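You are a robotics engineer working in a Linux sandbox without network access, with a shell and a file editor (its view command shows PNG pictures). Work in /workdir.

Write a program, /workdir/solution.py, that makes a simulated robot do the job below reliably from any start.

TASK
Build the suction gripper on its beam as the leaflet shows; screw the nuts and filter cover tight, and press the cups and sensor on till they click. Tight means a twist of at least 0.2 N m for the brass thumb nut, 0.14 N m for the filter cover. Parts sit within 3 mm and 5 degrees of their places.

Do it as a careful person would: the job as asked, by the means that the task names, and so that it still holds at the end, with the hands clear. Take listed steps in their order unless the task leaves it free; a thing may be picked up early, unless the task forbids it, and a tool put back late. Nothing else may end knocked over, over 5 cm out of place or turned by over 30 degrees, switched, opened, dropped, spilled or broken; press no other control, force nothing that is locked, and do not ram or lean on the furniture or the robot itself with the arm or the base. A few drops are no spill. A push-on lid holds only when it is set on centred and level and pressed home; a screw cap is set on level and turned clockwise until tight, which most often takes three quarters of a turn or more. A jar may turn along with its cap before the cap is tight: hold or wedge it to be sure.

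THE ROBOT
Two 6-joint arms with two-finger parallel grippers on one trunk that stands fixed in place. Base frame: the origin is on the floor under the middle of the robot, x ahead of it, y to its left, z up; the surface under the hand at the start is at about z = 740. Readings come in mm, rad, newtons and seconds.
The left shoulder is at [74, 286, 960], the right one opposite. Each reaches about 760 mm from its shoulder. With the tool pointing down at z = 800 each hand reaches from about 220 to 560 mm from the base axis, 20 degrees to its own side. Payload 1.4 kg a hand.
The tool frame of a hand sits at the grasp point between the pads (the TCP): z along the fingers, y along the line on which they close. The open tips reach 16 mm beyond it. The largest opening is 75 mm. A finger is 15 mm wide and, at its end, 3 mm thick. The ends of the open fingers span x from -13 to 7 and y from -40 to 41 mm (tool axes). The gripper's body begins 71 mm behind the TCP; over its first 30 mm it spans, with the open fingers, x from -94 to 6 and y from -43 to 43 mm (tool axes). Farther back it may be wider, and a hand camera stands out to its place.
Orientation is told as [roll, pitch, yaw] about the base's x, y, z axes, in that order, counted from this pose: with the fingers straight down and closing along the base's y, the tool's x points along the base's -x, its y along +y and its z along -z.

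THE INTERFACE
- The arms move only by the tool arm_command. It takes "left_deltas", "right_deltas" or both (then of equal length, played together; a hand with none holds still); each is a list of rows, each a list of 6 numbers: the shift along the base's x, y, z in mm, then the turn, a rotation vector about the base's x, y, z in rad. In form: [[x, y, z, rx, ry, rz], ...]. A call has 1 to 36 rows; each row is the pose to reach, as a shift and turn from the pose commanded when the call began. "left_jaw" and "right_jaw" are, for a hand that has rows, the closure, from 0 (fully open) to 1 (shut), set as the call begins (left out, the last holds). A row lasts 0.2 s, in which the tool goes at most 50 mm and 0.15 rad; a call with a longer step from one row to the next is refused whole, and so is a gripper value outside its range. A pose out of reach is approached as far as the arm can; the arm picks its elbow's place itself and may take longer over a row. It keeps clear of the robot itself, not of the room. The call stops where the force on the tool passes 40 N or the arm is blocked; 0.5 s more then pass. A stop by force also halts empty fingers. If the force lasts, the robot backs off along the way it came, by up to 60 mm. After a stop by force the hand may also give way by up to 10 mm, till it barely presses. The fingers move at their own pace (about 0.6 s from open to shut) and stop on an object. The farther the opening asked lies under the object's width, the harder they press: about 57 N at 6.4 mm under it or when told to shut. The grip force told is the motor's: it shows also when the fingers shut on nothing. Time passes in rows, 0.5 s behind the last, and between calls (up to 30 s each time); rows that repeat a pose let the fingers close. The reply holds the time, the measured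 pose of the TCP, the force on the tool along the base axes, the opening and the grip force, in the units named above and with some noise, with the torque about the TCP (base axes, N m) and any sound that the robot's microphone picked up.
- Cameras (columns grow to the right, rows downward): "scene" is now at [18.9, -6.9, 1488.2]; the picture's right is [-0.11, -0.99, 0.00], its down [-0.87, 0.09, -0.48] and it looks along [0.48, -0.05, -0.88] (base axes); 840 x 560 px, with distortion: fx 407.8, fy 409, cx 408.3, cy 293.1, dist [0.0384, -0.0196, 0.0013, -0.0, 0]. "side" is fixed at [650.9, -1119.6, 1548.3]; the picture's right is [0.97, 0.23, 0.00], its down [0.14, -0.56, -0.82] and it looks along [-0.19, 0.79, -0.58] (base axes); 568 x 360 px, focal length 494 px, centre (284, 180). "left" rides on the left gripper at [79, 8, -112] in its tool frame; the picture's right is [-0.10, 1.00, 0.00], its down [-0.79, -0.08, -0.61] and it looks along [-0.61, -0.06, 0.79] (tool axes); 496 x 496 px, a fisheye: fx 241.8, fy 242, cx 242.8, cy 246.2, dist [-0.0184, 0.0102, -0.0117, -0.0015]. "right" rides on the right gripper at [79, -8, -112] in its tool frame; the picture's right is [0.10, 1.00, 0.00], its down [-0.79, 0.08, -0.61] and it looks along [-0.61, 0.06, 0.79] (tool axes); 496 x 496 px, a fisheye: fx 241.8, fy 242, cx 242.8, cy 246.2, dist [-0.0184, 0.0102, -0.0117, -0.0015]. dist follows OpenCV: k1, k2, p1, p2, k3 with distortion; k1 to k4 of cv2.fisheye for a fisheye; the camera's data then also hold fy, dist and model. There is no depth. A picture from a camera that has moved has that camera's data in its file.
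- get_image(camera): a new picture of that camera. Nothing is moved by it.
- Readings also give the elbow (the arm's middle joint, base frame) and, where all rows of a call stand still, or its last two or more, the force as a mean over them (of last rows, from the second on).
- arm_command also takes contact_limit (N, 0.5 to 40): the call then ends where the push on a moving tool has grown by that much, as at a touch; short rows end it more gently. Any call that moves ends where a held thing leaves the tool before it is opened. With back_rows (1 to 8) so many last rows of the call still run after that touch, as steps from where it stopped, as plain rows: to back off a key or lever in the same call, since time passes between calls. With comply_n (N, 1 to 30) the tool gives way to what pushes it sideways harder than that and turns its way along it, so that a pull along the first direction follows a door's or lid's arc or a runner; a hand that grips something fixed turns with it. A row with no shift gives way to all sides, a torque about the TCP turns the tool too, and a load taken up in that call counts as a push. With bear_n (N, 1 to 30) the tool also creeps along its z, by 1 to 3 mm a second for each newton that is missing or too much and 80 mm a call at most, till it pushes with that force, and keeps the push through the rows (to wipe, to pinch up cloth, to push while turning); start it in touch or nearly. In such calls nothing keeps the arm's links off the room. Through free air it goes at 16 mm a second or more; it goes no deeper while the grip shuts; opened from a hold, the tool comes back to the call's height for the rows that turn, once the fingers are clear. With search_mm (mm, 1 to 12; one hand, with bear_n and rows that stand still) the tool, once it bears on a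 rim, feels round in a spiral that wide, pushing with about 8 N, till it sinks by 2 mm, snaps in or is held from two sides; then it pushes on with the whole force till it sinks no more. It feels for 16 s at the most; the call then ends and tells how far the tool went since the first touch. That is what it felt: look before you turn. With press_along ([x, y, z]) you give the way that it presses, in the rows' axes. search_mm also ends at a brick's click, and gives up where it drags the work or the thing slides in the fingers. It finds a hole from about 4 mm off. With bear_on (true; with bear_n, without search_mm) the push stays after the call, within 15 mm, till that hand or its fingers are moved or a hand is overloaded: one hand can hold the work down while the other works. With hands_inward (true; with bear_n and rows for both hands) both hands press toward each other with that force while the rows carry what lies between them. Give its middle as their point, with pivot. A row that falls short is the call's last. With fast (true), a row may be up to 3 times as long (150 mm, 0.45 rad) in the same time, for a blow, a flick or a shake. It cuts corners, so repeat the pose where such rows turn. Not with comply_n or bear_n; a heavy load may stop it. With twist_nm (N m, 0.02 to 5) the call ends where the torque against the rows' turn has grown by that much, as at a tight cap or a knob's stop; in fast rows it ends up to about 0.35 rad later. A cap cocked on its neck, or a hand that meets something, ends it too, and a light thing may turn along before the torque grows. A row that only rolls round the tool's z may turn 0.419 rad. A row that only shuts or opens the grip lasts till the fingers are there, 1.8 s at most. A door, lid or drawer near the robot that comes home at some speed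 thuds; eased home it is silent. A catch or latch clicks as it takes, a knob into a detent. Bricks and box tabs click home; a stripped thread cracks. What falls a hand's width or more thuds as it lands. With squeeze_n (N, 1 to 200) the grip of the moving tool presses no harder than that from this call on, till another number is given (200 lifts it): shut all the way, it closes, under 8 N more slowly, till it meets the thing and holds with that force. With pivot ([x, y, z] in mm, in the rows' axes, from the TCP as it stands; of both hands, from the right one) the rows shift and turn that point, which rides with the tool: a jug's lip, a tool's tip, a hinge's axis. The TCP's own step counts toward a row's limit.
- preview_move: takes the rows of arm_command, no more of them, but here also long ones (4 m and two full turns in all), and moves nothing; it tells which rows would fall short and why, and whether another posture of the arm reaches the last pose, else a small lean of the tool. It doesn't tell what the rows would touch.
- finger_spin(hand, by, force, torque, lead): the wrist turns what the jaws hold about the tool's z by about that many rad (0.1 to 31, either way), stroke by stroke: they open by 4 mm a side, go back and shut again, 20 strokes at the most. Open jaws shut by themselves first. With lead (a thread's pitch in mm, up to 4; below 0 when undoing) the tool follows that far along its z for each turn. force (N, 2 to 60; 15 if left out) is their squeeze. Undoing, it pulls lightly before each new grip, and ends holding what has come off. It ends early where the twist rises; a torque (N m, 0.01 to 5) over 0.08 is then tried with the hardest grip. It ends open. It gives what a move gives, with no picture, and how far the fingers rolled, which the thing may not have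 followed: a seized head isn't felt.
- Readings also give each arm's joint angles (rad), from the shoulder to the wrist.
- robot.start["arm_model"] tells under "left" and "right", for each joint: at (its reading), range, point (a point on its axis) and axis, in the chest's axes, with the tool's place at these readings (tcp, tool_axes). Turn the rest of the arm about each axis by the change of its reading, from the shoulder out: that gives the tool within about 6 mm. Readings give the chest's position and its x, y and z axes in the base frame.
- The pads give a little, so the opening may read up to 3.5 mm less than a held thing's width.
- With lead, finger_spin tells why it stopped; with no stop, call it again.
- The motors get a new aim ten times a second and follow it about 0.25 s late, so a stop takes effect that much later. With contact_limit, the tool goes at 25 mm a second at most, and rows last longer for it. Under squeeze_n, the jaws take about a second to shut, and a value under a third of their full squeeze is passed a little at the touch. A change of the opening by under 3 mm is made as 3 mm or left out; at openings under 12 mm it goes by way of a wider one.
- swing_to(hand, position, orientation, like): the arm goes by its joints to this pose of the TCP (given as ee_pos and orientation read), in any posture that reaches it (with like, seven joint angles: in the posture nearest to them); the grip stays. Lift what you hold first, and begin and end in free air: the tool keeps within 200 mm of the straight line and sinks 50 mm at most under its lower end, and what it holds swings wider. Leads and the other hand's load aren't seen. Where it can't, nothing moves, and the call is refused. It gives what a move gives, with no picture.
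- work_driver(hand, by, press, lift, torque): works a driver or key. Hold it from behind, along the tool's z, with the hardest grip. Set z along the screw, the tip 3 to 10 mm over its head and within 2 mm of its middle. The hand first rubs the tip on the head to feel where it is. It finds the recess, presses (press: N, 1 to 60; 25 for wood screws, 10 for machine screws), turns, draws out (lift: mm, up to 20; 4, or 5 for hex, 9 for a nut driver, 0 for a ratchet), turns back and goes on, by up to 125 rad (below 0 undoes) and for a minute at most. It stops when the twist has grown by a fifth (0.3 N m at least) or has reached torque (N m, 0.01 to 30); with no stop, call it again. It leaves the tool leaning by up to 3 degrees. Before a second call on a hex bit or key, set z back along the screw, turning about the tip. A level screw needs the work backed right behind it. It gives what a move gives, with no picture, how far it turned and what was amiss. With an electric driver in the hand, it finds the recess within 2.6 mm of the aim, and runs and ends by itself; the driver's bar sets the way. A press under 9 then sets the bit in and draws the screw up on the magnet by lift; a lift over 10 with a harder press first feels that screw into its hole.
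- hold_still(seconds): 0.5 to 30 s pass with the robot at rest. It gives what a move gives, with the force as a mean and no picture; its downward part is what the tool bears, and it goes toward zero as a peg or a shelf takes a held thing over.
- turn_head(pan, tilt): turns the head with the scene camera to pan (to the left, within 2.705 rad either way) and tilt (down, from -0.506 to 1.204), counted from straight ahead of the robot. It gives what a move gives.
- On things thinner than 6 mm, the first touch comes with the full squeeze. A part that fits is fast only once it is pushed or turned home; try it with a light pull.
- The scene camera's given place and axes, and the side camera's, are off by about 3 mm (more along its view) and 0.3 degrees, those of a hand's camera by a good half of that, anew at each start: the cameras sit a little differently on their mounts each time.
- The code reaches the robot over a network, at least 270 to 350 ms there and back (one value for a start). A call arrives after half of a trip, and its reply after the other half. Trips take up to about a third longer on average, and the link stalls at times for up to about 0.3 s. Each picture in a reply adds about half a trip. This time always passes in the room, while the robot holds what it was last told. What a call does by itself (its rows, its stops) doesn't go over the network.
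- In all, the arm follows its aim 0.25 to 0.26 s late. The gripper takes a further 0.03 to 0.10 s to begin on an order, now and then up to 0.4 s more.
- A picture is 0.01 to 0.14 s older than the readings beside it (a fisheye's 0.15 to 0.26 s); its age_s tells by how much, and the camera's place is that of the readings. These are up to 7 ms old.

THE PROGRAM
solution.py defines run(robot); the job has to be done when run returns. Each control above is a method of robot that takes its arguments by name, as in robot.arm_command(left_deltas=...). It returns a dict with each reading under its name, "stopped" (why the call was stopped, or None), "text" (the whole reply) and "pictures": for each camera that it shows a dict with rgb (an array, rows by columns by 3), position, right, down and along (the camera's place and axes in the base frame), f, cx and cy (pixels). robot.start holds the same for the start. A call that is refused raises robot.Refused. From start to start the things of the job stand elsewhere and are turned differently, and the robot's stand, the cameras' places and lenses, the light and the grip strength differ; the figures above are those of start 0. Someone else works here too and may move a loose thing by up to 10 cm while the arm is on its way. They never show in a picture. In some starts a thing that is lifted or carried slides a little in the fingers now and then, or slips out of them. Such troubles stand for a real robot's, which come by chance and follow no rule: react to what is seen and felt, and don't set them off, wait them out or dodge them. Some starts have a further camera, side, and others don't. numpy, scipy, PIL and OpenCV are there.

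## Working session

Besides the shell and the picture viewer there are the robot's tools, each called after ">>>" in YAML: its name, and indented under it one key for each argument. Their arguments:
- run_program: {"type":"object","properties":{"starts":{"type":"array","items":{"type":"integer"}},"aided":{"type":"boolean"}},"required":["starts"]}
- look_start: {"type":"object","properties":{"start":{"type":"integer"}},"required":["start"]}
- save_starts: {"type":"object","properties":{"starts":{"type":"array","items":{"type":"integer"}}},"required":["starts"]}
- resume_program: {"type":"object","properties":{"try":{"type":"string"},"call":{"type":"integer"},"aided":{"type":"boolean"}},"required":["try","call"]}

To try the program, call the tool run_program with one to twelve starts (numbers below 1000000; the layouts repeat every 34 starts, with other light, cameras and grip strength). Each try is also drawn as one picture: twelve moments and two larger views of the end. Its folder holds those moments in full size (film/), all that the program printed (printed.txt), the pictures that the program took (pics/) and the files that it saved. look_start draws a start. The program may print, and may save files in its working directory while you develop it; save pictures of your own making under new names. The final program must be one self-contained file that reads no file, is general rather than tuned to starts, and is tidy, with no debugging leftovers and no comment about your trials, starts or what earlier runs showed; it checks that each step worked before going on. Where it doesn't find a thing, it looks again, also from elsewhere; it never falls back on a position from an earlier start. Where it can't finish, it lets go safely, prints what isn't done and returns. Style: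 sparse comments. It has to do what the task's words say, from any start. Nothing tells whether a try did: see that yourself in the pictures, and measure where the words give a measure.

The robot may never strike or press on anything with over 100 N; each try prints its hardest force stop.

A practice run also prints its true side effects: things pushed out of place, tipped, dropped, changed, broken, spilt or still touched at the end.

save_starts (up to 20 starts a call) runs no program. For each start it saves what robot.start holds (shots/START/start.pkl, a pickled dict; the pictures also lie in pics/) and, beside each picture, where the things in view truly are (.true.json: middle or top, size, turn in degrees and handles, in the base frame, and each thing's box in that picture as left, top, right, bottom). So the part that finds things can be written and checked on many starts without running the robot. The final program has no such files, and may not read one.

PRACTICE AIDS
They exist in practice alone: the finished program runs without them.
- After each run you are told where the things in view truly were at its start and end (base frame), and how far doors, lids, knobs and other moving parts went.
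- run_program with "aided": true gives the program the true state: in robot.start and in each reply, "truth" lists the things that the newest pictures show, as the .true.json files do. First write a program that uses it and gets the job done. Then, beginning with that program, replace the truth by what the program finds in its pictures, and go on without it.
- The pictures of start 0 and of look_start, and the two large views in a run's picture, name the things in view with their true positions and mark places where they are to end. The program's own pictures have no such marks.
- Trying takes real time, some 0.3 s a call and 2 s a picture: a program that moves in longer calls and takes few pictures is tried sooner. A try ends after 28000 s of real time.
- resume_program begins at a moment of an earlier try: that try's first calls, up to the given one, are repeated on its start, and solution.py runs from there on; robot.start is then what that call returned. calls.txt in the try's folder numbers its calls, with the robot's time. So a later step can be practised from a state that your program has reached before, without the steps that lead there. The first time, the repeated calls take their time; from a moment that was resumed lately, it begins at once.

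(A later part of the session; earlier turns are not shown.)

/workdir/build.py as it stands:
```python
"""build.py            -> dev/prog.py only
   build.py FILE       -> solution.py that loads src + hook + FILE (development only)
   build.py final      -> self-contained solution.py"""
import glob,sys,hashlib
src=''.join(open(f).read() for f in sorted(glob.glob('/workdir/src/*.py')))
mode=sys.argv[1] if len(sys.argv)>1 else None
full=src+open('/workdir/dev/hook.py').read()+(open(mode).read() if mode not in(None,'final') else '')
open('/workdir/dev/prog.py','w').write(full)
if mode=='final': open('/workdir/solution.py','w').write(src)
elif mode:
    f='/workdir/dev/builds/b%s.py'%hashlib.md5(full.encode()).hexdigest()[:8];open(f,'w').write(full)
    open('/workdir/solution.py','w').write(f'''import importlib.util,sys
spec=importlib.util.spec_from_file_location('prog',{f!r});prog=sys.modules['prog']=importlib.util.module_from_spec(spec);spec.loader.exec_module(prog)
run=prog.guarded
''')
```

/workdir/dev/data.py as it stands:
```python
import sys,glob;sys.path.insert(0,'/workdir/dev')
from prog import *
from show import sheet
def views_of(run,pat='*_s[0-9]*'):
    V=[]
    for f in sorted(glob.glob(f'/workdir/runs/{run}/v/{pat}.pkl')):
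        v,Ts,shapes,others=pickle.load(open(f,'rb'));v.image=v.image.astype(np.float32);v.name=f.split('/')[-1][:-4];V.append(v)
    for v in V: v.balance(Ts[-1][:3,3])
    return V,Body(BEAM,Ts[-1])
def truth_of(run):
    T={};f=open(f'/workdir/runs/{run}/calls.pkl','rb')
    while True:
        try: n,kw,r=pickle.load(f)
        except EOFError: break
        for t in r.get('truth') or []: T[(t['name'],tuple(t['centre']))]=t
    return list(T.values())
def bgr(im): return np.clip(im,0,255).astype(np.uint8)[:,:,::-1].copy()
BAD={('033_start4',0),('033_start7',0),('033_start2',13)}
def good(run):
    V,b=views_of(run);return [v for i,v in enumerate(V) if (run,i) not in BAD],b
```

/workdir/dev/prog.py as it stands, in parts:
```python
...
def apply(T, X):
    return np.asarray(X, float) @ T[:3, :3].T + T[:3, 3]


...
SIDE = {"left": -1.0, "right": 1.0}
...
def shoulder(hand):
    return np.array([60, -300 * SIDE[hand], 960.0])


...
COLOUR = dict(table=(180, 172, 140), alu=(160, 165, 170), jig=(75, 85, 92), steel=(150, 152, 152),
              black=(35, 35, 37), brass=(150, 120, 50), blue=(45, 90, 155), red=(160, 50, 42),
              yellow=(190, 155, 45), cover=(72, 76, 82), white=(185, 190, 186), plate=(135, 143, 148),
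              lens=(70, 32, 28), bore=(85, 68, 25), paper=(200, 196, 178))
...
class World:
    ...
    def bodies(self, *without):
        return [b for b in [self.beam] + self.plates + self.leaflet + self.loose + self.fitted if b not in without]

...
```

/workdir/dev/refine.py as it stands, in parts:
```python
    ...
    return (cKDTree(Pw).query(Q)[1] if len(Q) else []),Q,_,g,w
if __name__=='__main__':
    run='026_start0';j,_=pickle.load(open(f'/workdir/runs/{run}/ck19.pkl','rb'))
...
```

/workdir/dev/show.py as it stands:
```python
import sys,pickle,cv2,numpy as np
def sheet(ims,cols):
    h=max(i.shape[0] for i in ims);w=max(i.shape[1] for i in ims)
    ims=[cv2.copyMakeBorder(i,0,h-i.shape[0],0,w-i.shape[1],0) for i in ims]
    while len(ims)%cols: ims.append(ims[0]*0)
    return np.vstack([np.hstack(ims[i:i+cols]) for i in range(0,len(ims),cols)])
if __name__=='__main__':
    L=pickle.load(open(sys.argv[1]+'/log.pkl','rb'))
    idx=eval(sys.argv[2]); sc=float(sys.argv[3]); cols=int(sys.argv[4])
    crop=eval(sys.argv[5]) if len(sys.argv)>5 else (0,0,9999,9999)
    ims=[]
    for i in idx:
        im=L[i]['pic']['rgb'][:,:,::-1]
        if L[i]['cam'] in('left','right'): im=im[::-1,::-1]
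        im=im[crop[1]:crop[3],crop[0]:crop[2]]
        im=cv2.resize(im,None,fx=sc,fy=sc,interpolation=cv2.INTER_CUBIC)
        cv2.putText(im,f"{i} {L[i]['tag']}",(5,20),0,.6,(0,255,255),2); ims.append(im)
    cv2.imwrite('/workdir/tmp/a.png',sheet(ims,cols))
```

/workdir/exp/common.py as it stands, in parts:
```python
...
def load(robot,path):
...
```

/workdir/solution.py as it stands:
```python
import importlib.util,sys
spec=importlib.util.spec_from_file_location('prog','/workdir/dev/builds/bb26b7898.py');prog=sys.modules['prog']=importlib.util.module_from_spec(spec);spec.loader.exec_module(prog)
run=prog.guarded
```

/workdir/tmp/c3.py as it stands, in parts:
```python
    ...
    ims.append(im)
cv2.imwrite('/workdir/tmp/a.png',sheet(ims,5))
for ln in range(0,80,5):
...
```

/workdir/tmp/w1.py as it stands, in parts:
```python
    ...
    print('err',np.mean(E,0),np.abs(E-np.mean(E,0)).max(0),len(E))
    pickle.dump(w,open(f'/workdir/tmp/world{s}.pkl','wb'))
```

```bash
cd /workdir; cat runs/031_start0/log.txt | cut -c1-200 | head -90; for r in 021 022 023; do echo == $r; cat runs/${r}_start0/log.txt | cut -c1-200 | tail -45; done
```

```text
 260  623.3 over [ 0.37  0.04 22.24] F [ 0.43 -0.59 -0.3 ] 0.3
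 261  625.4 dip [ 2.43  0.06 21.18] F [-4.6   0.14  3.21] 0.2
 262  626.8 press 6 [ 1.22  0.05 19.88] F [-0.74  0.28  4.21] 0.2
 263  626.8 on left 0.66 [ 1.14 -0.4   1.15 -0.11 -0.34  0.01]
 263  626.8 [([551.0, 116.0, 826.0], 7, 127.0, [813.0, 840.0])] [([494.0, 115.0, 799.0], 1, -88.0, [774.0, 823.0])]
 264  628.9 press 9 [ 2.41  1.06 20.92] F [-0.49  0.18  5.35] 0.2
 265  628.9 on left 0.64 [-0.18 -0.42 -0.15 -0.   -0.03 -0.07]
 265  628.9 [([551.0, 117.0, 826.0], 6, 127.0, [813.0, 839.0])] [([494.0, 115.0, 799.0], 1, -88.0, [774.0, 824.0])]
 266  630.9 press 12 [ 1.88  0.55 18.29] F [-2.76  0.55  8.21] 0.2
 267  630.9 on left 0.51 [ 0.34 -0.25  0.26 -0.03 -0.11 -0.04]
 267  630.9 [([553.0, 116.0, 824.0], 3, 127.0, [812.0, 836.0])] [([495.0, 115.0, 799.0], 4, -88.0, [771.0, 827.0])]
 268  632.9 press 15 [ 2.46  0.43 17.97] F [-1.13 -0.16 11.4 ] 0.2
 269  632.9 on left 0.53 [ 0.08 -0.12  0.04 -0.01 -0.04 -0.02]
 269  632.9 [([553.0, 116.0, 823.0], 4, 127.0, [811.0, 836.0])] [([495.0, 115.0, 799.0], 4, -88.0, [771.0, 827.0])]
 270  634.9 press 18 [ 1.75  0.34 16.81] F [-1.46 -0.3  14.18] 0.2
 271  634.9 on left 0.53 [ 0.57 -0.2   0.39 -0.05 -0.16 -0.01]
 271  634.9 [([553.0, 117.0, 823.0], 4, 127.0, [811.0, 835.0])] [([495.0, 115.0, 799.0], 4, -88.0, [771.0, 827.0])]
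 272  636.9    ! heard=snap
 272  636.9 press 21 [ 1.67  0.35 15.71] F [-0.05  0.64 17.33] 0.2
 273  636.9 on left 0.53 [ 0.72 -0.15  0.79 -0.05 -0.2   0.01]
 273  636.9 [([553.0, 117.0, 823.0], 4, 127.0, [810.0, 835.0])] [([495.0, 115.0, 799.0], 4, -88.0, [771.0, 827.0])]
 274  639.0 press 24 [ 1.68  0.46 15.66] F [-2.23  0.52 20.43] 0.2
 275  639.0 on left 0.52 [ 1.35 -0.38  1.04 -0.1  -0.35  0.01]
 275  639.0 [([553.0, 117.0, 823.0], 4, 127.0, [810.0, 835.0])] [([495.0, 115.0, 799.0], 4, -88.0, [771.0, 827.0])]
 276  641.0 press 28 [ 0.74  0.62 13.54] F [-2.01  0.17 24.08] 0.2
 277  641.0 on left 0.52 [ 1.71 -0.3   1.7  -0.11 -0.42  0.03]
 277  641.0 [([553.0, 117.0, 822.0], 4, 127.0, [810.0, 835.0])] [([495.0, 115.0, 799.0], 4, -88.0, [771.0, 827.0])]
 278  643.1 ease 16.8 [ 5.48  0.96 18.39] F [-3.54 -0.23 14.6 ] 0.2
 279  644.3 ease 8.4 [ 6.42  0.97 19.61] F [-4.79 -0.59  6.4 ] 0.2
 280  645.6 ease 0 [ 7.8   0.98 22.11] F [-6.07  0.    0.  ] 0.3
 283  649.9 open left 0.0 [ 0.  0.  0.  0.  0. -0.]
 283  649.9    cup cup 0.24 93 [-0.05  0.05 -0.43 -0.01 -0.05  0.  ] sd [0.84 0.62 1.31 1.06 1.11 0.01] at [549.78 119.94 814.04]
 283  649.9 cup height [0.22 0.12 0.52] [([549.0, 117.0, 825.0], 0, 127.0, [814.0, 837.0])]
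 284  654.7 checkpoint
 286  657.6 cal right 0.79 [-0.72  0.67  0.47  0.07  0.13 -0.06]
 288  662.0 cal right 0.76 [ 0.65 -1.28  0.41 -0.06 -0.07 -0.06]
 290  667.6 cal right 0.78 [0.08 1.45 0.33 0.14 0.01 0.17]
 292  672.2 cal right 0.75 [-0.48  0.56 -0.53 -0.09  0.05  0.31]
 294  676.2 over right 0.57 [ 2.63  0.29  1.98  0.07 -0.35 -0.11]
 294  676.2    over filter 0.52 111 [ 3.25  7.65  0.    0.   -0.    0.  ] sd [0.35 0.27 0.01 0.01 0.01 0.01] at [ 622.25 -162.35  740.  ]
 296  679.1 near right 0.0 [ 0.  0.  0. -0. -0.  0.]
 296  679.1    near filter 0.05 114 [-0.5  -0.28 -0.    0.   -0.   -0.  ] sd [1.07 0.77 0.01 0.01 0.01 0.01] at [ 621.75 -162.63  740.  ]
 296  679.1    free z [-0.19 -0.16 -0.16]
 299  684.8 at grasp [-0.28 -0.31 -0.12  0.19 -0.73  0.  ]
 300  686.8 closed 15.6 9.3 [ 0.34 -0.15  0.38  0.22 -0.86  0.01]
 301  689.3 opening 15.6
 303  693.0 aim right 0.75 [ 0.48 -1.97  0.43  0.01 -0.05 -0.56]
 303  693.0    free [-0.5   0.16  0.97 -0.04  0.03  0.  ]
 303  693.0    held filter 0.26 74 [ 0.32  0.21  0.47 -0.04  0.06  0.  ] at [ 489.54 -220.76  816.15]
 303  693.0 off [-4.12 -3.04 21.35]
 305  695.6 aim right 0.59 [-1.03  1.31 -0.45 -0.03  0.15  0.37]
 305  695.6    free [-0.44  0.2   0.96 -0.04  0.03  0.  ]
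 305  695.6    held filter 0.26 74 [ 0.33  0.22  0.49 -0.05  0.06  0.  ] at [ 491.45 -216.32  811.71]
 305  695.6 off [-2.21  1.4  16.91]
 309  702.0 hover [ 0.48 -0.03 16.38] tilt [-0.07  0.64] F [ 1.71 -0.12 -1.1 ] 15.6
 310  705.3  twirl [ 0.99 -1.   13.5 ] tilt [-0.38  0.19] F [2.61 0.32 0.6 ] 15.6
 314  712.1 hover [-1.69  0.03 17.2 ] tilt [0.37 0.03] F [1.89 0.86 0.6 ] 15.6
 315  715.4  twirl [-4.16  0.01 14.3 ] tilt [0.59 0.07] F [2.33 0.47 4.5 ] 15.6
 319  722.2 hover [ 2.54 -0.03 16.97] tilt [-0.09  0.06] F [ 0.46 -0.8   0.6 ] 15.6
 320  725.4  twirl [ 0.78 -0.11  9.58] tilt [0.4  0.11] F [3.66 0.53 0.4 ] 15.6
 321  727.5 down [ 0.14 -0.23 -0.88] tilt [0.31 0.02] F [-0.2  -0.28  5.79] 15.6
 322  729.1 press 6 [ 0.14 -0.23 -0.87] tilt [0.31 0.02] F [0.78 0.05 5.97] 15.6
 323  730.8 press 10 [ 0.14 -0.23 -0.88] tilt [0.31 0.02] F [ 0.2  -0.15  7.68] 15.6
 324  732.4 press 14 [-0.98 -0.24 -2.27] tilt [0.53 0.06] F [ 1.41  0.1  10.93] 15.6
 325  734.1 relaxed [ 1.14 -0.23 -0.51] tilt [ 0.14 -0.02] F [-0.48  0.16  2.89] 15.6
 328  738.0 open right 0.76 [ 0.62  0.22  1.13  0.06 -0.14 -0.06]
 328  738.0    filter filter 0.58 109 [ 0.01 -0.27  0.24  0.24  0.17 -0.  ] sd [0.84 0.35 0.9  0.95 1.05 0.01] at [ 493.68 -217.99  795.04]
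 328  738.0 height [ 0.01 -0.27  0.24] [([492.0, -221.0, 806.0], 0, -151.0, [795.0, 817.0])]
 328  738.0 checkpoint
 330  742.3 over right 0.63 [ 1.5   0.29  0.94  0.22 -0.29 -0.06]
 330  742.3    over cover 0.83 153 [-0.13  1.32  0.   -0.    0.    0.  ] sd [0.21 0.16 0.01 0.01 0.01 0.01] at [ 360.24 -369.24  740.  ]
 332  745.2 near right 0.8 [-0.35 -0.02 -0.28  0.08  0.09 -0.08]
 332  745.2    near cover 0.76 137 [-0.92 -0.74  0.    0.    0.   -0.  ] sd [0.25 0.15 0.01 0.01 0.01 0.01] at [ 359.32 -369.98  740.  ]
 332  745.2    free z [-0.53  0.08  0.53]
 335  750.7 at grasp [ 0.4   0.76 -0.41  0.06  0.08  0.21]
 336  752.7 closed 30.4 22.3 [ 0.36  0.6  -0.41  0.01  0.1   0.19]
 337  755.2 opening 30.4
 339  758.9 aim right 0.74 [-1.26  1.97 -0.39  0.08  0.25  0.41]
 339  758.9    free [ 0.47  0.22  0.06 -0.01  0.01  0.  ]
 339  758.9    held cover 0.8 72 [ 0.26  0.17  0.25 -0.01  0.    0.  ] at [ 490.86 -214.66  829.04]
 339  758.9 off [-2.8   3.06 40.54]
 341  761.5 aim right 0.48 [ 1.29 -0.21  0.99  0.12 -0.27 -0.29]
 341  761.5    free [ 0.6   0.3  -0.01  0.06  0.03  0.  ]
 341  761.5    held cover 0.82 73 [ 0.28  0.2   0.28  0.04 -0.03  0.  ] at [ 496.14 -216.81  823.47]
 341  761.5 off [ 2.47  0.91 34.97]
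 344  767.7 checkpoint
 349  774.9 hover [0.86 0.16 8.37] tilt [-0.12 -0.05] F [ 0.84  0.15 -0.1 ] 30.4
 350  778.0  twirl [0.01 0.16 6.81] tilt [ 0.04 -0.02] F [2.9  0.26 4.3 ] 30.4
 352  781.9 hover [-1.8  -0.06  7.76] tilt [0.05 0.04] F [ 0.96 -0.28 -0.9 ] 30.4
 353  785.0  twirl [-2.63 -0.06  5.74] tilt [0.19 0.07] F [2.11 0.41 4.7 ] 30.4
== 021
 114  232.4  wig [-4.04  0.24 12.52] tilt [0.71 0.67] F [-0.03  0.04  6.43]
 117  237.5 ==  8 3 (0, 2.5)
 117  237.5 hover [ 0.43  2.58 14.56] tilt [ 1.17 -0.03] F [ 0.55  0.23 -0.9 ]
 118  245.0  wig [-0.32  2.58 13.28] tilt [1.25 0.14] F [0.67 0.15 7.32]
 124  255.1 ==  8 3 (0, -2.5)
 124  255.1 hover [ 0.38 -2.57 16.97] tilt [-0.51  0.09] F [-0.29  0.42  0.7 ]
 125  262.6  wig [-3.59 -2.97 12.96] tilt [-0.3  0.9] F [-1.27 -0.26  5.27]
 128  268.4 ==  8 4.5 (2.5, 0)
 128  268.4 hover [ 2.64 -0.15 14.18] tilt [0.33 0.25] F [-0.96 -0.3  -0.4 ]
 129  275.8  wig [ 5.11 -0.03 12.36] tilt [ 0.15 -0.27] F [ 3.34 -0.11  8.42]
 135  285.3 ==  8 4.5 (-2.5, 0)
 135  285.3 hover [-1.92 -0.09 13.9 ] tilt [0.82 1.39] F [-0.13  0.81 -1.4 ]
 136  292.8  wig [-1.02 -0.16  6.67] tilt [0.87 1.56] F [-1.94 -0.39  3.45]
 142  302.3 ==  8 4.5 (0, 2.5)
 142  302.3 hover [ 1.69  2.52 14.11] tilt [1.7  1.47] F [-1.39 -0.05  0.  ]
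 143  309.8  wig [ 5.    2.55 12.74] tilt [1.45 0.86] F [-0.07  0.03  5.92]
 148  317.9 ==  8 4.5 (0, -2.5)
 148  317.9 hover [ 0.82 -2.34 15.2 ] tilt [0.66 2.76] F [-0.96 -0.3  -0.6 ]
 149  325.3  wig [4.58 3.81 9.11] tilt [1.83 1.5 ] F [2.24 1.07 4.64]
 155  335.1 ==  11 4.5 (2.5, 0)
 155  335.1 hover [ 2.91  0.05 14.08] tilt [0.44 2.31] F [-0.53  0.75 -0.1 ]
 156  342.6  wig [ 1.3   0.39 12.22] tilt [0.68 2.58] F [-0.55  0.54  9.16]
 159  347.9 ==  11 4.5 (-2.5, 0)
 159  347.9 hover [-1.6   0.16 13.96] tilt [0.99 3.48] F [ 1.8   0.11 -0.2 ]
 160  355.4  wig [-2.69  0.14  6.29] tilt [1.21 4.03] F [ 0.45 -0.35  8.58]
 163  360.8 ==  11 4.5 (0, 2.5)
 163  360.8 hover [ 0.29  2.71 14.25] tilt [1.71 3.27] F [ 3.15  0.25 -0.1 ]
 164  368.2  wig [-0.15  2.33 12.86] tilt [1.67 3.47] F [ 0.47  0.46 10.62]
 170  377.9 ==  11 4.5 (0, -2.5)
 170  377.9 hover [ 1.14 -2.34 14.88] tilt [0.42 4.11] F [ 2.32  1.2  -0.2 ]
 171  385.4  wig [-0.07 -1.99 12.53] tilt [0.65 4.38] F [-0.3  -0.13  9.37]
 174  390.6 ==  11 6 (2.5, 0)
 174  390.6 hover [ 2.96  0.14 15.43] tilt [0.97 3.54] F [-0.13  0.05 -0.1 ]
 175  398.0  wig [ 5.04  0.17 12.51] tilt [0.81 3.15] F [ 1.81  0.05 10.19]
 180  406.1 ==  11 6 (-2.5, 0)
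 180  406.1 hover [-2.17  0.07 13.73] tilt [1.46 4.74] F [ 3.53 -0.14  0.8 ]
 181  413.5  wig [-3.2   0.06  6.23] tilt [1.64 5.2 ] F [-2.04 -0.19  6.74]
 185  420.4 ==  11 6 (0, 2.5)
 185  420.4 hover [ 0.21  2.24 15.35] tilt [1.99 4.33] F [ 0.34 -0.29 -0.8 ]
 186  427.8  wig [-2.6   1.65  6.46] tilt [2.15 5.18] F [-0.95 -0.14  7.29]
 192  437.5 ==  11 6 (0, -2.5)
 192  437.5 hover [-1.28 -2.66 12.94] tilt [0.79 5.32] F [ 0.01  0.22 -0.5 ]
 193  445.0  wig [-1.41 -2.66 12.19] tilt [0.79 5.32] F [ 1.39  0.34 11.1 ]
 195  447.4 aim left 0.78 [ 0.84  0.12  1.41 -0.   -0.16 -0.06]
 195  447.4    held nut 0.51 63 [ 0.16 -0.32  0.21  0.2  -0.46 -0.  ] sd [1.2  0.94 1.28 3.2  2.6  0.01] at [489.15 116.56 813.02]
== 022
 141  297.4 open left 0.59 [ 0.86  0.64  0.69  0.05 -0.23  0.06]
 141  297.4    nut nut 0.36 104 [ 0.07  0.02 -0.4  -0.    0.   -0.  ] sd [0.22 0.3  0.42 0.11 0.11 0.01] at [493.09 118.5  799.58]
 141  297.4 nut height [0.07 0.02 5.08]
 143  305.5 regrip [ 0.96  0.06 18.77] 24.5
 144  311.6 turned -119.85 grip pt [ 0.91  0.18 19.15] F [-5.96  0.89  2.21] [0.07, -0.19, 0.1] 24.5
 147  314.3 open left 0.6 [ 0.77  0.48  0.61  0.05 -0.21  0.03]
 147  314.3    nut nut 0.35 103 [ 0.08  0.01 -0.19 -0.    0.    0.  ] sd [0.22 0.3  0.41 0.11 0.11 0.01] at [493.1  118.49 799.39]
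 147  314.3 nut height [0.08 0.01 4.89]
 149  322.4 regrip [ 0.45 -0.31 18.1 ] 23.6
 150  328.0 turned -119.75 grip pt [ 0.85  0.08 18.54] F [-5.96  1.03  1.96] [0.03, -0.23, 0.07] 23.6
 153  330.7 open left 0.6 [ 0.64  0.53  0.45  0.05 -0.18  0.  ]
 153  330.7    nut nut 0.33 104 [ 0.04  0.01 -0.82 -0.    0.    0.  ] sd [0.22 0.3  0.42 0.11 0.11 0.01] at [493.06 118.49 798.57]
 153  330.7 nut height [0.04 0.01 4.07]
 155  338.8 regrip [ 1.31  0.45 17.92] 24.0
 156  345.3 turned -119.81 grip pt [ 1.23 -0.01 18.19] F [-5.63  0.5   1.79] [0.05, -0.05, 0.08] 24.0
 159  348.0 open left 0.6 [ 0.57  0.51  0.52  0.03 -0.15  0.04]
 159  348.0    nut nut 0.36 105 [ 0.04  0.01 -0.25 -0.    0.   -0.  ] sd [0.21 0.3  0.42 0.11 0.11 0.01] at [493.07 118.49 798.33]
 159  348.0 nut height [0.04 0.01 3.83]
 161  356.1 regrip [ 0.61  0.25 17.71] 24.3
 162  361.7 turned -119.55 grip pt [ 1.35  0.32 18.85] F [-5.98  1.07  2.42] [0.06, -0.2, 0.12] 24.5
 165  364.4 open left 0.61 [-0.06  0.51 -0.15  0.07  0.01  0.04]
 165  364.4    nut nut 0.39 106 [ 0.06  0.    0.29 -0.    0.   -0.  ] sd [0.21 0.3  0.41 0.11 0.11 0.01] at [493.08 118.48 798.62]
 165  364.4 nut height [0.06 0.   4.12]
 167  372.5 regrip [ 0.78  0.27 18.35] 23.6
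 168  378.9 turned -119.64 grip pt [ 0.9  -1.05 19.42] F [-6.11  1.26  1.64] [-0.04, -0.19, 0.08] 23.6
 171  381.6 open left 0.62 [ 0.61  0.84  0.28  0.09 -0.13  0.08]
 171  381.6    nut nut 0.38 105 [ 0.11  0.02 -0.6  -0.    0.   -0.  ] sd [0.22 0.3  0.42 0.11 0.11 0.01] at [493.13 118.5  798.02]
 171  381.6 nut height [0.11 0.02 3.52]
 173  389.7 regrip [ 0.68 -0.21 17.26] 24.0
 174  395.8 turned -119.66 grip pt [ 1.05  1.13 17.12] F [-5.05  0.81  2.11] [0.09, -0.17, 0.06] 24.0
 177  398.5 open left 0.6 [ 0.55  0.33  0.58  0.02 -0.16 -0.  ]
 177  398.5    nut nut 0.33 106 [ 0.09  0.01 -0.5  -0.    0.    0.  ] sd [0.22 0.3  0.44 0.11 0.11 0.01] at [493.11 118.49 797.52]
 177  398.5 nut height [0.09 0.01 3.02]
 179  406.5 regrip [-0.59 -0.64 16.44] 24.5
 180  412.2 turned -119.54 grip pt [ 0.7   1.9  16.57] F [-6.18  1.67  2.13] [-0.09, -0.19, 0.07] 24.3
 183  414.9 open left 0.61 [-0.03  0.57 -0.14  0.08 -0.01 -0.01]
 183  414.9    nut nut 0.33 106 [ 0.05  0.01 -0.27 -0.    0.   -0.  ] sd [0.23 0.3  0.42 0.11 0.11 0.01] at [493.07 118.49 797.24]
 183  414.9 nut height [0.05 0.01 2.74]
 185  422.9 regrip [ 0.77  0.82 16.64] 23.6
 186  429.4 turned -119.7 grip pt [ 0.86  0.24 17.38] F [-4.91  0.47  2.36] [0.02, -0.17, 0.08] 23.6
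 189  432.1 open left 0.62 [ 0.27  0.51  0.04  0.05 -0.06  0.04]
 189  432.1    nut nut 0.36 106 [ 0.06  0.01 -0.36 -0.    0.   -0.  ] sd [0.22 0.3  0.43 0.11 0.11 0.01] at [493.08 118.49 796.89]
 189  432.1 nut height [0.06 0.01 2.39]
 191  440.2 regrip [-0.03 -0.35 15.62] 24.0
 191  440.2 checkpoint
== 023
 143  290.2  twirl [-3.93  0.23  7.03] tilt [-0.33  0.32] F [ 4.7   0.69 -1.1 ]
 150  302.7 ==  3 (-2.5, 1.6)
 150  302.7 hover [-2.08  1.9  14.22] tilt [ 0.25 -0.36] F [-1.38 -0.58  0.1 ]
 151  307.0  twirl [-3.05 -0.29  7.45] tilt [0.33 0.44] F [ 5.25 -0.6   1.5 ]
 158  319.4 ==  3 (-2.5, -0.8)
 158  319.4 hover [-2.22 -1.06 14.64] tilt [-0.04  0.11] F [-0.36 -0.69  0.  ]
 159  323.6  twirl [-2.52 -1.9  13.63] tilt [-0.    0.26] F [3.19 0.15 4.6 ]
 165  334.4 ==  3 (-2.5, 2.6)
 165  334.4 hover [-1.9   2.42 13.88] tilt [-0.24  0.22] F [-0.94  0.69  0.  ]
 166  338.7  twirl [-1.36  1.43 13.65] tilt [-0.07  0.36] F [3.43 1.12 4.8 ]
 171  348.1 ==  3 (-2.5, -1.8)
 171  348.1 hover [-1.76 -1.81 14.8 ] tilt [-0.07  0.36] F [-1.13 -0.15 -1.3 ]
 172  352.3  twirl [-1.75 -3.32 13.59] tilt [-0.06  0.29] F [3.52 0.4  2.6 ]
 177  361.6 ==  5 (-2.5, 0.4)
 177  361.6 hover [-2.35  0.21 14.84] tilt [0.42 0.19] F [-0.67  0.8  -0.4 ]
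 178  365.8  twirl [-3.38  0.55  8.19] tilt [ 0.37 -0.07] F [4.76 0.82 2.3 ]
 181  372.5 ==  5 (-1.5, 0.4)
 181  372.5 hover [-0.89  0.35 14.44] tilt [0.07 0.24] F [ 0.19 -0.46 -0.9 ]
 182  376.8  twirl [-1.15 -1.4  13.68] tilt [0.1  0.37] F [ 2.95 -0.05  5.3 ]
 185  383.3 ==  5 (-0.5, 0.4)
 185  383.3 hover [-0.1   0.4  15.11] tilt [ 0.06 -0.09] F [-0.39  0.16 -0.7 ]
 186  387.7  twirl [-1.54 -1.29 12.56] tilt [0.2  0.36] F [ 2.9  -0.95  5.  ]
 190  395.5 ==  5 (0.5, 0.4)
 190  395.5 hover [ 0.64  0.42 13.79] tilt [ 0.59 -0.25] F [-0.17  0.15  0.9 ]
 191  399.7  twirl [-1.46 -0.28 11.86] tilt [ 0.45 -0.08] F [3.95 0.15 3.3 ]
 197  410.5 ==  5 (-3.5, 0.4)
 197  410.5 hover [-3.33  0.31 13.75] tilt [ 0.08 -0.01] F [-0.55  0.53 -0.8 ]
 198  414.7  twirl [-3.19 -0.3   7.64] tilt [0.16 0.04] F [3.27 0.73 1.7 ]
 205  427.1 ==  5 (-4.5, 0.4)
 205  427.1 hover [-2.69  1.02  8.75] tilt [ 0.04 -0.23] F [-1.87  0.84 -5.2 ]
 206  431.4  twirl [-3.71 -0.8   6.63] tilt [0.09 0.24] F [ 5.53 -0.49  1.5 ]
 213  444.0 ==  5 (-2.5, 1.6)
 213  444.0 hover [-3.06  1.57 15.25] tilt [ 0.3  -0.04] F [-0.57 -0.46  0.  ]
 214  448.2  twirl [-4.34  0.25 12.2 ] tilt [0.48 0.2 ] F [3.76 0.61 7.  ]
 218  456.1 ==  5 (-2.5, -0.8)
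 218  456.1 hover [-2.14 -0.53 14.94] tilt [-0.   -0.08] F [ 0.48  1.18 -0.8 ]
 219  460.3  twirl [-3.21 -0.42  7.64] tilt [ 0.05 -0.24] F [5.47 0.68 3.3 ]
 223  468.3 ==  5 (-2.5, 2.6)
 223  468.3 hover [-2.46  2.69 13.99] tilt [-0.02 -0.28] F [-0.59 -0.14  0.1 ]
 224  472.6  twirl [-2.59  4.05 13.25] tilt [0.06 0.07] F [3.95 0.15 5.5 ]
 227  479.1 ==  5 (-2.5, -1.8)
 227  479.1 hover [-1.75 -1.76 15.44] tilt [0.03 0.15] F [-1.56  0.1  -0.8 ]
 228  483.4  twirl [-1.76 -3.59 14.06] tilt [0.14 0.29] F [ 4.16 -0.09  5.3 ]
 230  485.5 aim left 0.75 [ 0.79  0.9   1.22  0.18 -0.18 -0.09]
 230  485.5    held nut 0.61 66 [-0.12 -0.34 -0.32  0.81  3.03 -0.  ] sd [1.35 0.89 1.15 3.36 2.28 0.01] at [492.62 114.25 818.23]
```

```bash
cd /workdir; python3 build.py; cat > tmp/wv.py <<'E'
import sys;sys.path.insert(0,'/workdir/dev')
from data import *
import __main__
def plan_view(w,k=1.0,extra=()):
    im=np.full((int(760/k),int(1100/k),3),235,np.uint8)
    f=lambda X:np.round(np.c_[(550-X[:,1])/k,(900-X[:,0])/k]).astype(np.int32)
    S=[(apply(b.T,s.hull),s.paint) for b in w.bodies()+list(extra) for s in b.shape.solids]
    for X,p in sorted(S,key=lambda s:s[0][:,2].max()): cv2.fillConvexPoly(im,cv2.convexHull(f(X)),COLOUR[p][::-1])
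    for h in SIDE:
        for r in (575,710): cv2.circle(im,tuple(f(shoulder(h)[None])[0]),int(r/k),(0,150,0),1)
    for x in range(200,901,100): cv2.putText(im,str(x),(2,int((900-x)/k)+3),0,.35,(0,0,0))
    for y in range(-500,501,100): cv2.putText(im,str(y),(int((550-y)/k)-8,im.shape[0]-4),0,.35,(0,0,0))
    return im
if __name__=='__main__':
    ims=[]
    for s in (1,2,4,7,11,16):
        w=pickle.load(open(f'/workdir/tmp/world{s}.pkl','rb'));im=plan_view(w,1.3);cv2.putText(im,str(s),(40,22),0,.7,(0,0,255),2);ims.append(im)
    cv2.imwrite('/workdir/tmp/a.png',sheet(ims,2))
E
python3 tmp/wv.py
```

```text
(no output)
```

View /workdir/tmp/a.png

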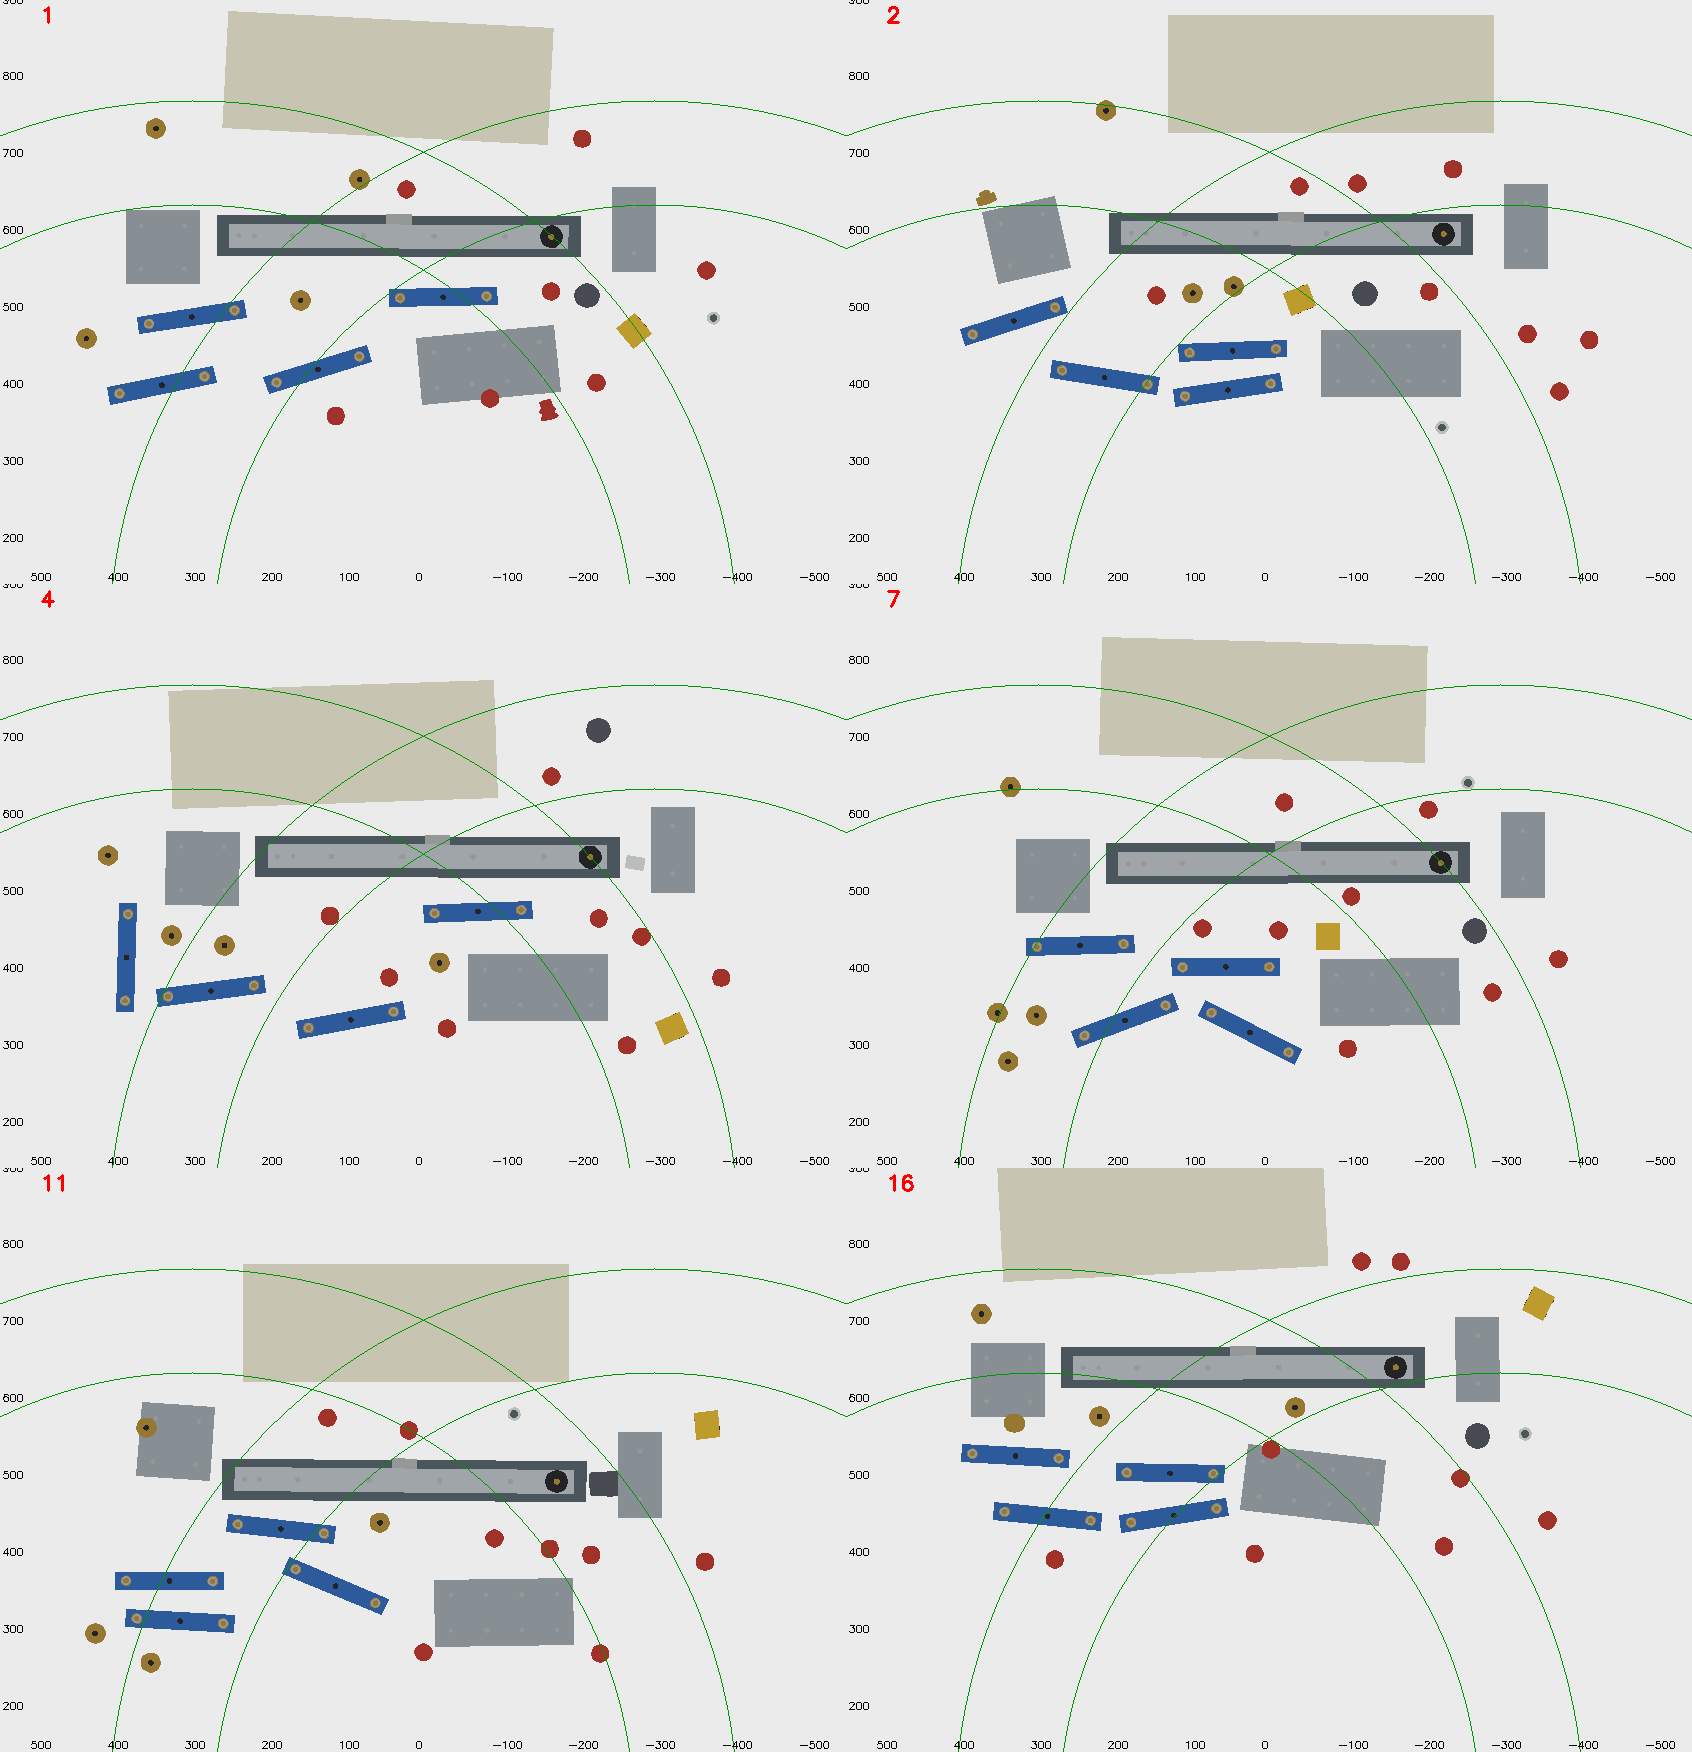

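```bash
cd /workdir; tail -32 runs/024_start0/log.txt | cut -c1-230; echo; cat runs/030_start0/log.txt | cut -c1-200; echo; tail -30 runs/027_start0/log.txt | cut -c1-200
```

```text
 192  446.0 turned -119.06 grip pt [ 0.26 -0.58 16.23] F [-2.4  0.4  0.6] [-0.01, 0.07, -0.02] 24.1 23.3
 193  451.3 back [ 1.61 -0.97 15.66] 38.2
 194  458.1 turned -118.44 grip pt [ 0.74 -1.49 16.32] F [-1.7  0.1  0.4] [0.09, -0.1, 0.02] 24.8 17.1
 195  463.6 back [ 2.41 -2.13 15.9 ] 37.7
 196  471.1 turned -118.31 grip pt [ 0.77 -0.26 16.43] F [-1.   0.5  1.4] [-0.05, -0.06, 0.06] 24.5 16.1
 197  476.3 back [ 2.53 -1.79 15.28] 38.4
 198  484.3 turned -118.82 grip pt [ 0.48 -1.65 16.15] F [-1.8  0.5  0.6] [0.0, -0.08, 0.03] 23.8 17.0
 199  489.8 back [ 1.95 -1.55 14.77] 37.7
 200  498.1 turned -118.46 grip pt [ 0.14 -1.97 15.73] F [-1.3  1.3  1.1] [0.0, 0.03, -0.03] 24.5 17.3
 201  503.6 back [ 1.81 -1.49 14.95] 38.4
 202  511.0 turned -118.33 grip pt [ 0.35 -0.64 16.37] F [-2.   0.5  1.3] [0.02, 0.03, 0.07] 24.8 16.6
 203  516.3 back [ 3.15 -1.73 15.01] 37.7
 204  523.8 turned -119.22 grip pt [ 0.4  -1.52 14.88] F [-0.6  0.3  1.2] [-0.03, -0.03, 0.03] 24.1 16.7
 205  529.2 back [ 2.02 -1.99 13.86] 38.1
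 206  533.9    ! stopped=stopped in row 13 (left hand): the torque grew by the amount asked; the commanded pose is now the measured one stopped in row 13 (left hand)=the torque grew by the amount asked; the commanded pose is now t
 206  533.9 turned -38.25 grip pt [ 2.54  0.19 14.64] F [-0.7  1.1  1.1] [0.01, -0.05, -0.06] 24.1 17.4
 208  535.4 open left 0.73 [ 0.39  0.75 -0.08  0.   -0.06  0.18]
 208  535.4    nut nut 0.51 106 [-0.04 -0.09  0.04  0.   -0.   -0.  ] sd [0.29 0.18 0.43 0.11 0.11 0.01] at [492.98 118.39 794.54]
 208  535.4 nut height [-0.04 -0.09  0.04]
 209  538.0 checkpoint
 211  541.7 3 turned 0.0 F [ 3.21 -1.89 -1.63] [0.15, 0.05, 0.15] about nut 0.15 24.0
 212  543.4 6 turned -2.03 F [ 4.57 -2.96 -0.48] [0.14, 0.11, 0.3] about nut 0.3 24.0
 213  545.0 9 turned -4.89 F [ 3.29 -1.65 -3.34] [0.02, 0.02, 0.37] about nut 0.37 24.0
 214  546.7 12 turned -7.48 F [ 4.65 -2.05 -0.49] [0.03, 0.02, 0.44] about nut 0.44 24.0
 215  548.3 15 turned -10.53 F [ 5.3  -2.67  0.45] [0.13, 0.06, 0.41] about nut 0.41 24.0
 216  550.0 18 turned -14.24 F [ 5.37 -2.74 -0.16] [0.12, 0.02, 0.39] about nut 0.39 23.6
 217  551.6 21 turned -16.77 F [ 5.14 -2.95 -0.15] [0.0, 0.06, 0.33] about nut 0.33 23.5
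 218  553.3 24 turned -19.07 F [ 0.01 -0.82 -2.14] [-0.04, -0.01, 0.46] about nut 0.46 23.3
 219  554.9 30 turned -24.36 F [-0.89 -0.55 -2.54] [0.06, 0.01, 0.61] about nut 0.61 23.3
 220  556.6 36 turned -29.52 F [-1.36 -0.24 -1.4 ] [0.06, -0.05, 0.68] about nut 0.68 23.5
 221  558.4 45 turned -37.68 F [-5.07  1.06 -0.16] [-0.06, -0.13, 0.85] about nut 0.86 23.5

 236  588.9 light [-0.32 -0.7  10.45] tilt [-0.17 -0.02] F [-0.52  0.01  0.07] 20.4 1.4
 237  588.9 light left 0.69 [-0.01 -0.02  0.11 -0.01 -0.05 -0.01]
 237  588.9    parent cross arm 0.56 206 [ 0.01  0.09 -0.01 -0.02  0.01 -0.04] sd [0.22 0.12 0.1  0.17 0.17 0.17] at [493.11 118.25 774.6 ]
 237  588.9 [([548.0, 116.0, 833.0], 4, 132.0, [821.0, 845.0])] [([493.0, 115.0, 798.0], 0, -88.0, [775.0, 822.0])]
 237  588.9 light [-0.3  -0.79 10.58] tilt [-0.22 -0.02] F [-0.52  0.01  0.07] 20.4 1.4
 237  588.9    held cup 0.24 89 [-0.43 -0.23 -0.33  0.28 -0.13  0.  ] at [548.42 119.24 823.8 ]
 244  598.2 hover left 0.67 [-0.26 -0.35 -0.09 -0.07  0.02  0.07]
 244  598.2    parent cross arm 0.49 204 [ 0.04  0.56 -0.02 -0.07  0.01 -0.24] sd [0.23 0.13 0.1  0.17 0.17 0.18] at [493.15 118.81 774.58]
 244  598.2 [([549.0, 116.0, 833.0], 4, 133.0, [821.0, 846.0])] [([493.0, 115.0, 798.0], 0, -88.0, [775.0, 822.0])]
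 244  598.2 hover [ 1.1  -0.94 10.15] tilt [-0.64 -0.2 ] F [-0.55 -0.52  0.3 ] 20.4 2.2
 248  603.2 hover left 0.7 [-0.03 -0.24  0.19 -0.04 -0.03  0.01]
 248  603.2    parent cross arm 0.55 206 [ 0.02 -0.19  0.    0.01  0.02  0.27] sd [0.22 0.12 0.1  0.17 0.17 0.17] at [493.17 118.61 774.58]
 248  603.2 [([549.0, 117.0, 833.0], 5, 132.0, [821.0, 846.0])] [([493.0, 115.0, 798.0], 0, -88.0, [775.0, 822.0])]
 248  603.2 hover [ 0.63 -0.26 10.09] tilt [-0.71 -0.58] F [-1.4  -0.83  0.5 ] 20.4 0.5
 250  607.8 twirl left 0.68 [-0.18  0.15 -0.29 -0.01  0.05  0.08]
 250  607.8    parent cross arm 0.52 206 [ 0.05 -0.52  0.02  0.05  0.   -0.07] sd [0.21 0.13 0.1  0.17 0.17 0.18] at [493.21 118.09 774.6 ]
 250  607.8 [([549.0, 117.0, 827.0], 4, 128.0, [815.0, 839.0])] [([493.0, 115.0, 798.0], 0, -88.0, [775.0, 822.0])]
 250  607.8 twirl [-1.51 -0.27  3.57] tilt [ 0.12 -0.62] F [7.11 1.23 1.1 ] 21.1 4.9
 250  607.8 checkpoint
 253  611.3 open left 0.69 [ 0.04  0.08  0.04 -0.01 -0.02  0.05]
 253  611.3    parent cross arm 0.54 207 [ 0.01  0.02 -0.   -0.01  0.01 -0.12] sd [0.21 0.12 0.1  0.17 0.16 0.16] at [493.23 118.11 774.6 ]
 253  611.3 [([549.0, 117.0, 827.0], 0, 128.0, [815.0, 838.0])] [([493.0, 115.0, 798.0], 0, -88.0, [775.0, 822.0])]
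 253  611.3 open [-1.51 -0.19  3.38] tilt [ 0.17 -0.62] F [-0.86  0.02 -0.38] 30.1 0.0
 255  613.9 open left 0.71 [ 0.23 -0.02  0.4  -0.04 -0.07  0.04]
 255  613.9    cup cup 0.64 129 [ 0.27  0.06  0.95 -0.05  0.16  0.  ] sd [0.79 0.44 0.77 1.21 1.61 0.01] at [549.83 119.89 814.47]
 255  613.9 cup height [0.27 0.06 0.95] [([549.0, 117.0, 827.0], 0, 128.0, [815.0, 838.0])]
 255  613.9 checkpoint

  77  163.7 hover [-1.41  0.04  9.7 ] tilt [-0.08  0.07] F [ 4.27 -0.88  0.  ] 17.2
  78  167.9  twirl [-4.17  0.42  5.52] tilt [0.73 0.5 ] F [4.37 0.01 1.7 ] 17.0
  79  167.9 in left 0.77 [-1.38 -1.57 -1.57 -0.01  0.22 -0.29]
  79  167.9 [([544.0, 114.0, 831.0], 12, 133.0, [817.0, 845.0])]
  80  170.2 hard [-5.81 -2.41  3.46] tilt [1.19 0.52] F [ 1.09 -0.3   0.24] 12.8
  81  171.8 press 5 [-6.22 -2.41  3.06] tilt [1.26 0.49] F [ 0.78 -0.02  2.37] 12.8
  82  173.4 press 8 [-6.81 -2.04  2.24] tilt [1.32 0.35] F [3.11 0.22 5.34] 12.8
  83  175.1 press 11 [-5.37 -2.04 -0.71] tilt [1.   0.47] F [1.6  0.44 6.93] 12.8
  84  176.8 press 14 [-5.82 -2.04 -2.23] tilt [1.16 0.41] F [ 0.31 -0.06  8.57] 12.8
  85  178.4 press 17 [-6.72 -1.66 -3.81] tilt [1.34 0.23] F [-0.56 -0.33 11.67] 12.8
  86  180.1 press 20 [-7.37 -1.66 -4.39] tilt [1.45 0.19] F [ 0.16 -0.15 15.09] 12.8
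  87  181.7 press 24 [-12.93  -1.56  -8.72] tilt [ 2.72 -0.32] F [-2.01 -0.52 19.02] 13.1
  88  181.7 pressed left 0.0 [0. 0. 0. 0. 0. 0.]
  89  184.6 relaxed [-14.87  -6.16  -5.42] tilt [ 4.33 -0.27] F [-7.93 -1.57 -4.14] 12.8
  91  186.1 open left 0.72 [ 0.35 -0.23  0.55 -0.03 -0.13 -0.05]
  91  186.1    cup cup 0.12 97 [ 0.38 -0.03  2.61  0.01  0.18 -0.  ] sd [0.91 0.71 1.36 1.1  1.13 0.01] at [549.71 119.38 816.16]
  91  186.1 cup height [ 0.38 -0.03  2.61] []
  92  188.7    ! left hand out of reach, approached as far as the arm can=row 6 (row 6: the arm can't take that pose from this posture; short by 8.0 mm and 0.0 rad)
Traceback (most recent call last):
  File "/workdir/dev/builds/b8a2d8cbd.py", line 920, in guarded
    try: run(robot)
         ~~~^^^^^^^
  File "/workdir/dev/builds/b8a2d8cbd.py", line 952, in run
    a.glide(raised(a.tool,50),speed=80,free=False)
    ~~~~~~~^^^^^^^^^^^^^^^^^^^^^^^^^^^^^^^^^^^^^^^
  File "/workdir/dev/builds/b8a2d8cbd.py", line 735, in glide
    reply = self.send(commands + commands[-1:] * 2 + [goal + self.friction(goal)[1]], opening)
  File "/workdir/dev/builds/b8a2d8cbd.py", line 702, in send
    raise Trouble(f"the {self.name} arm fell short")
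prog.Trouble: the left arm fell short
```

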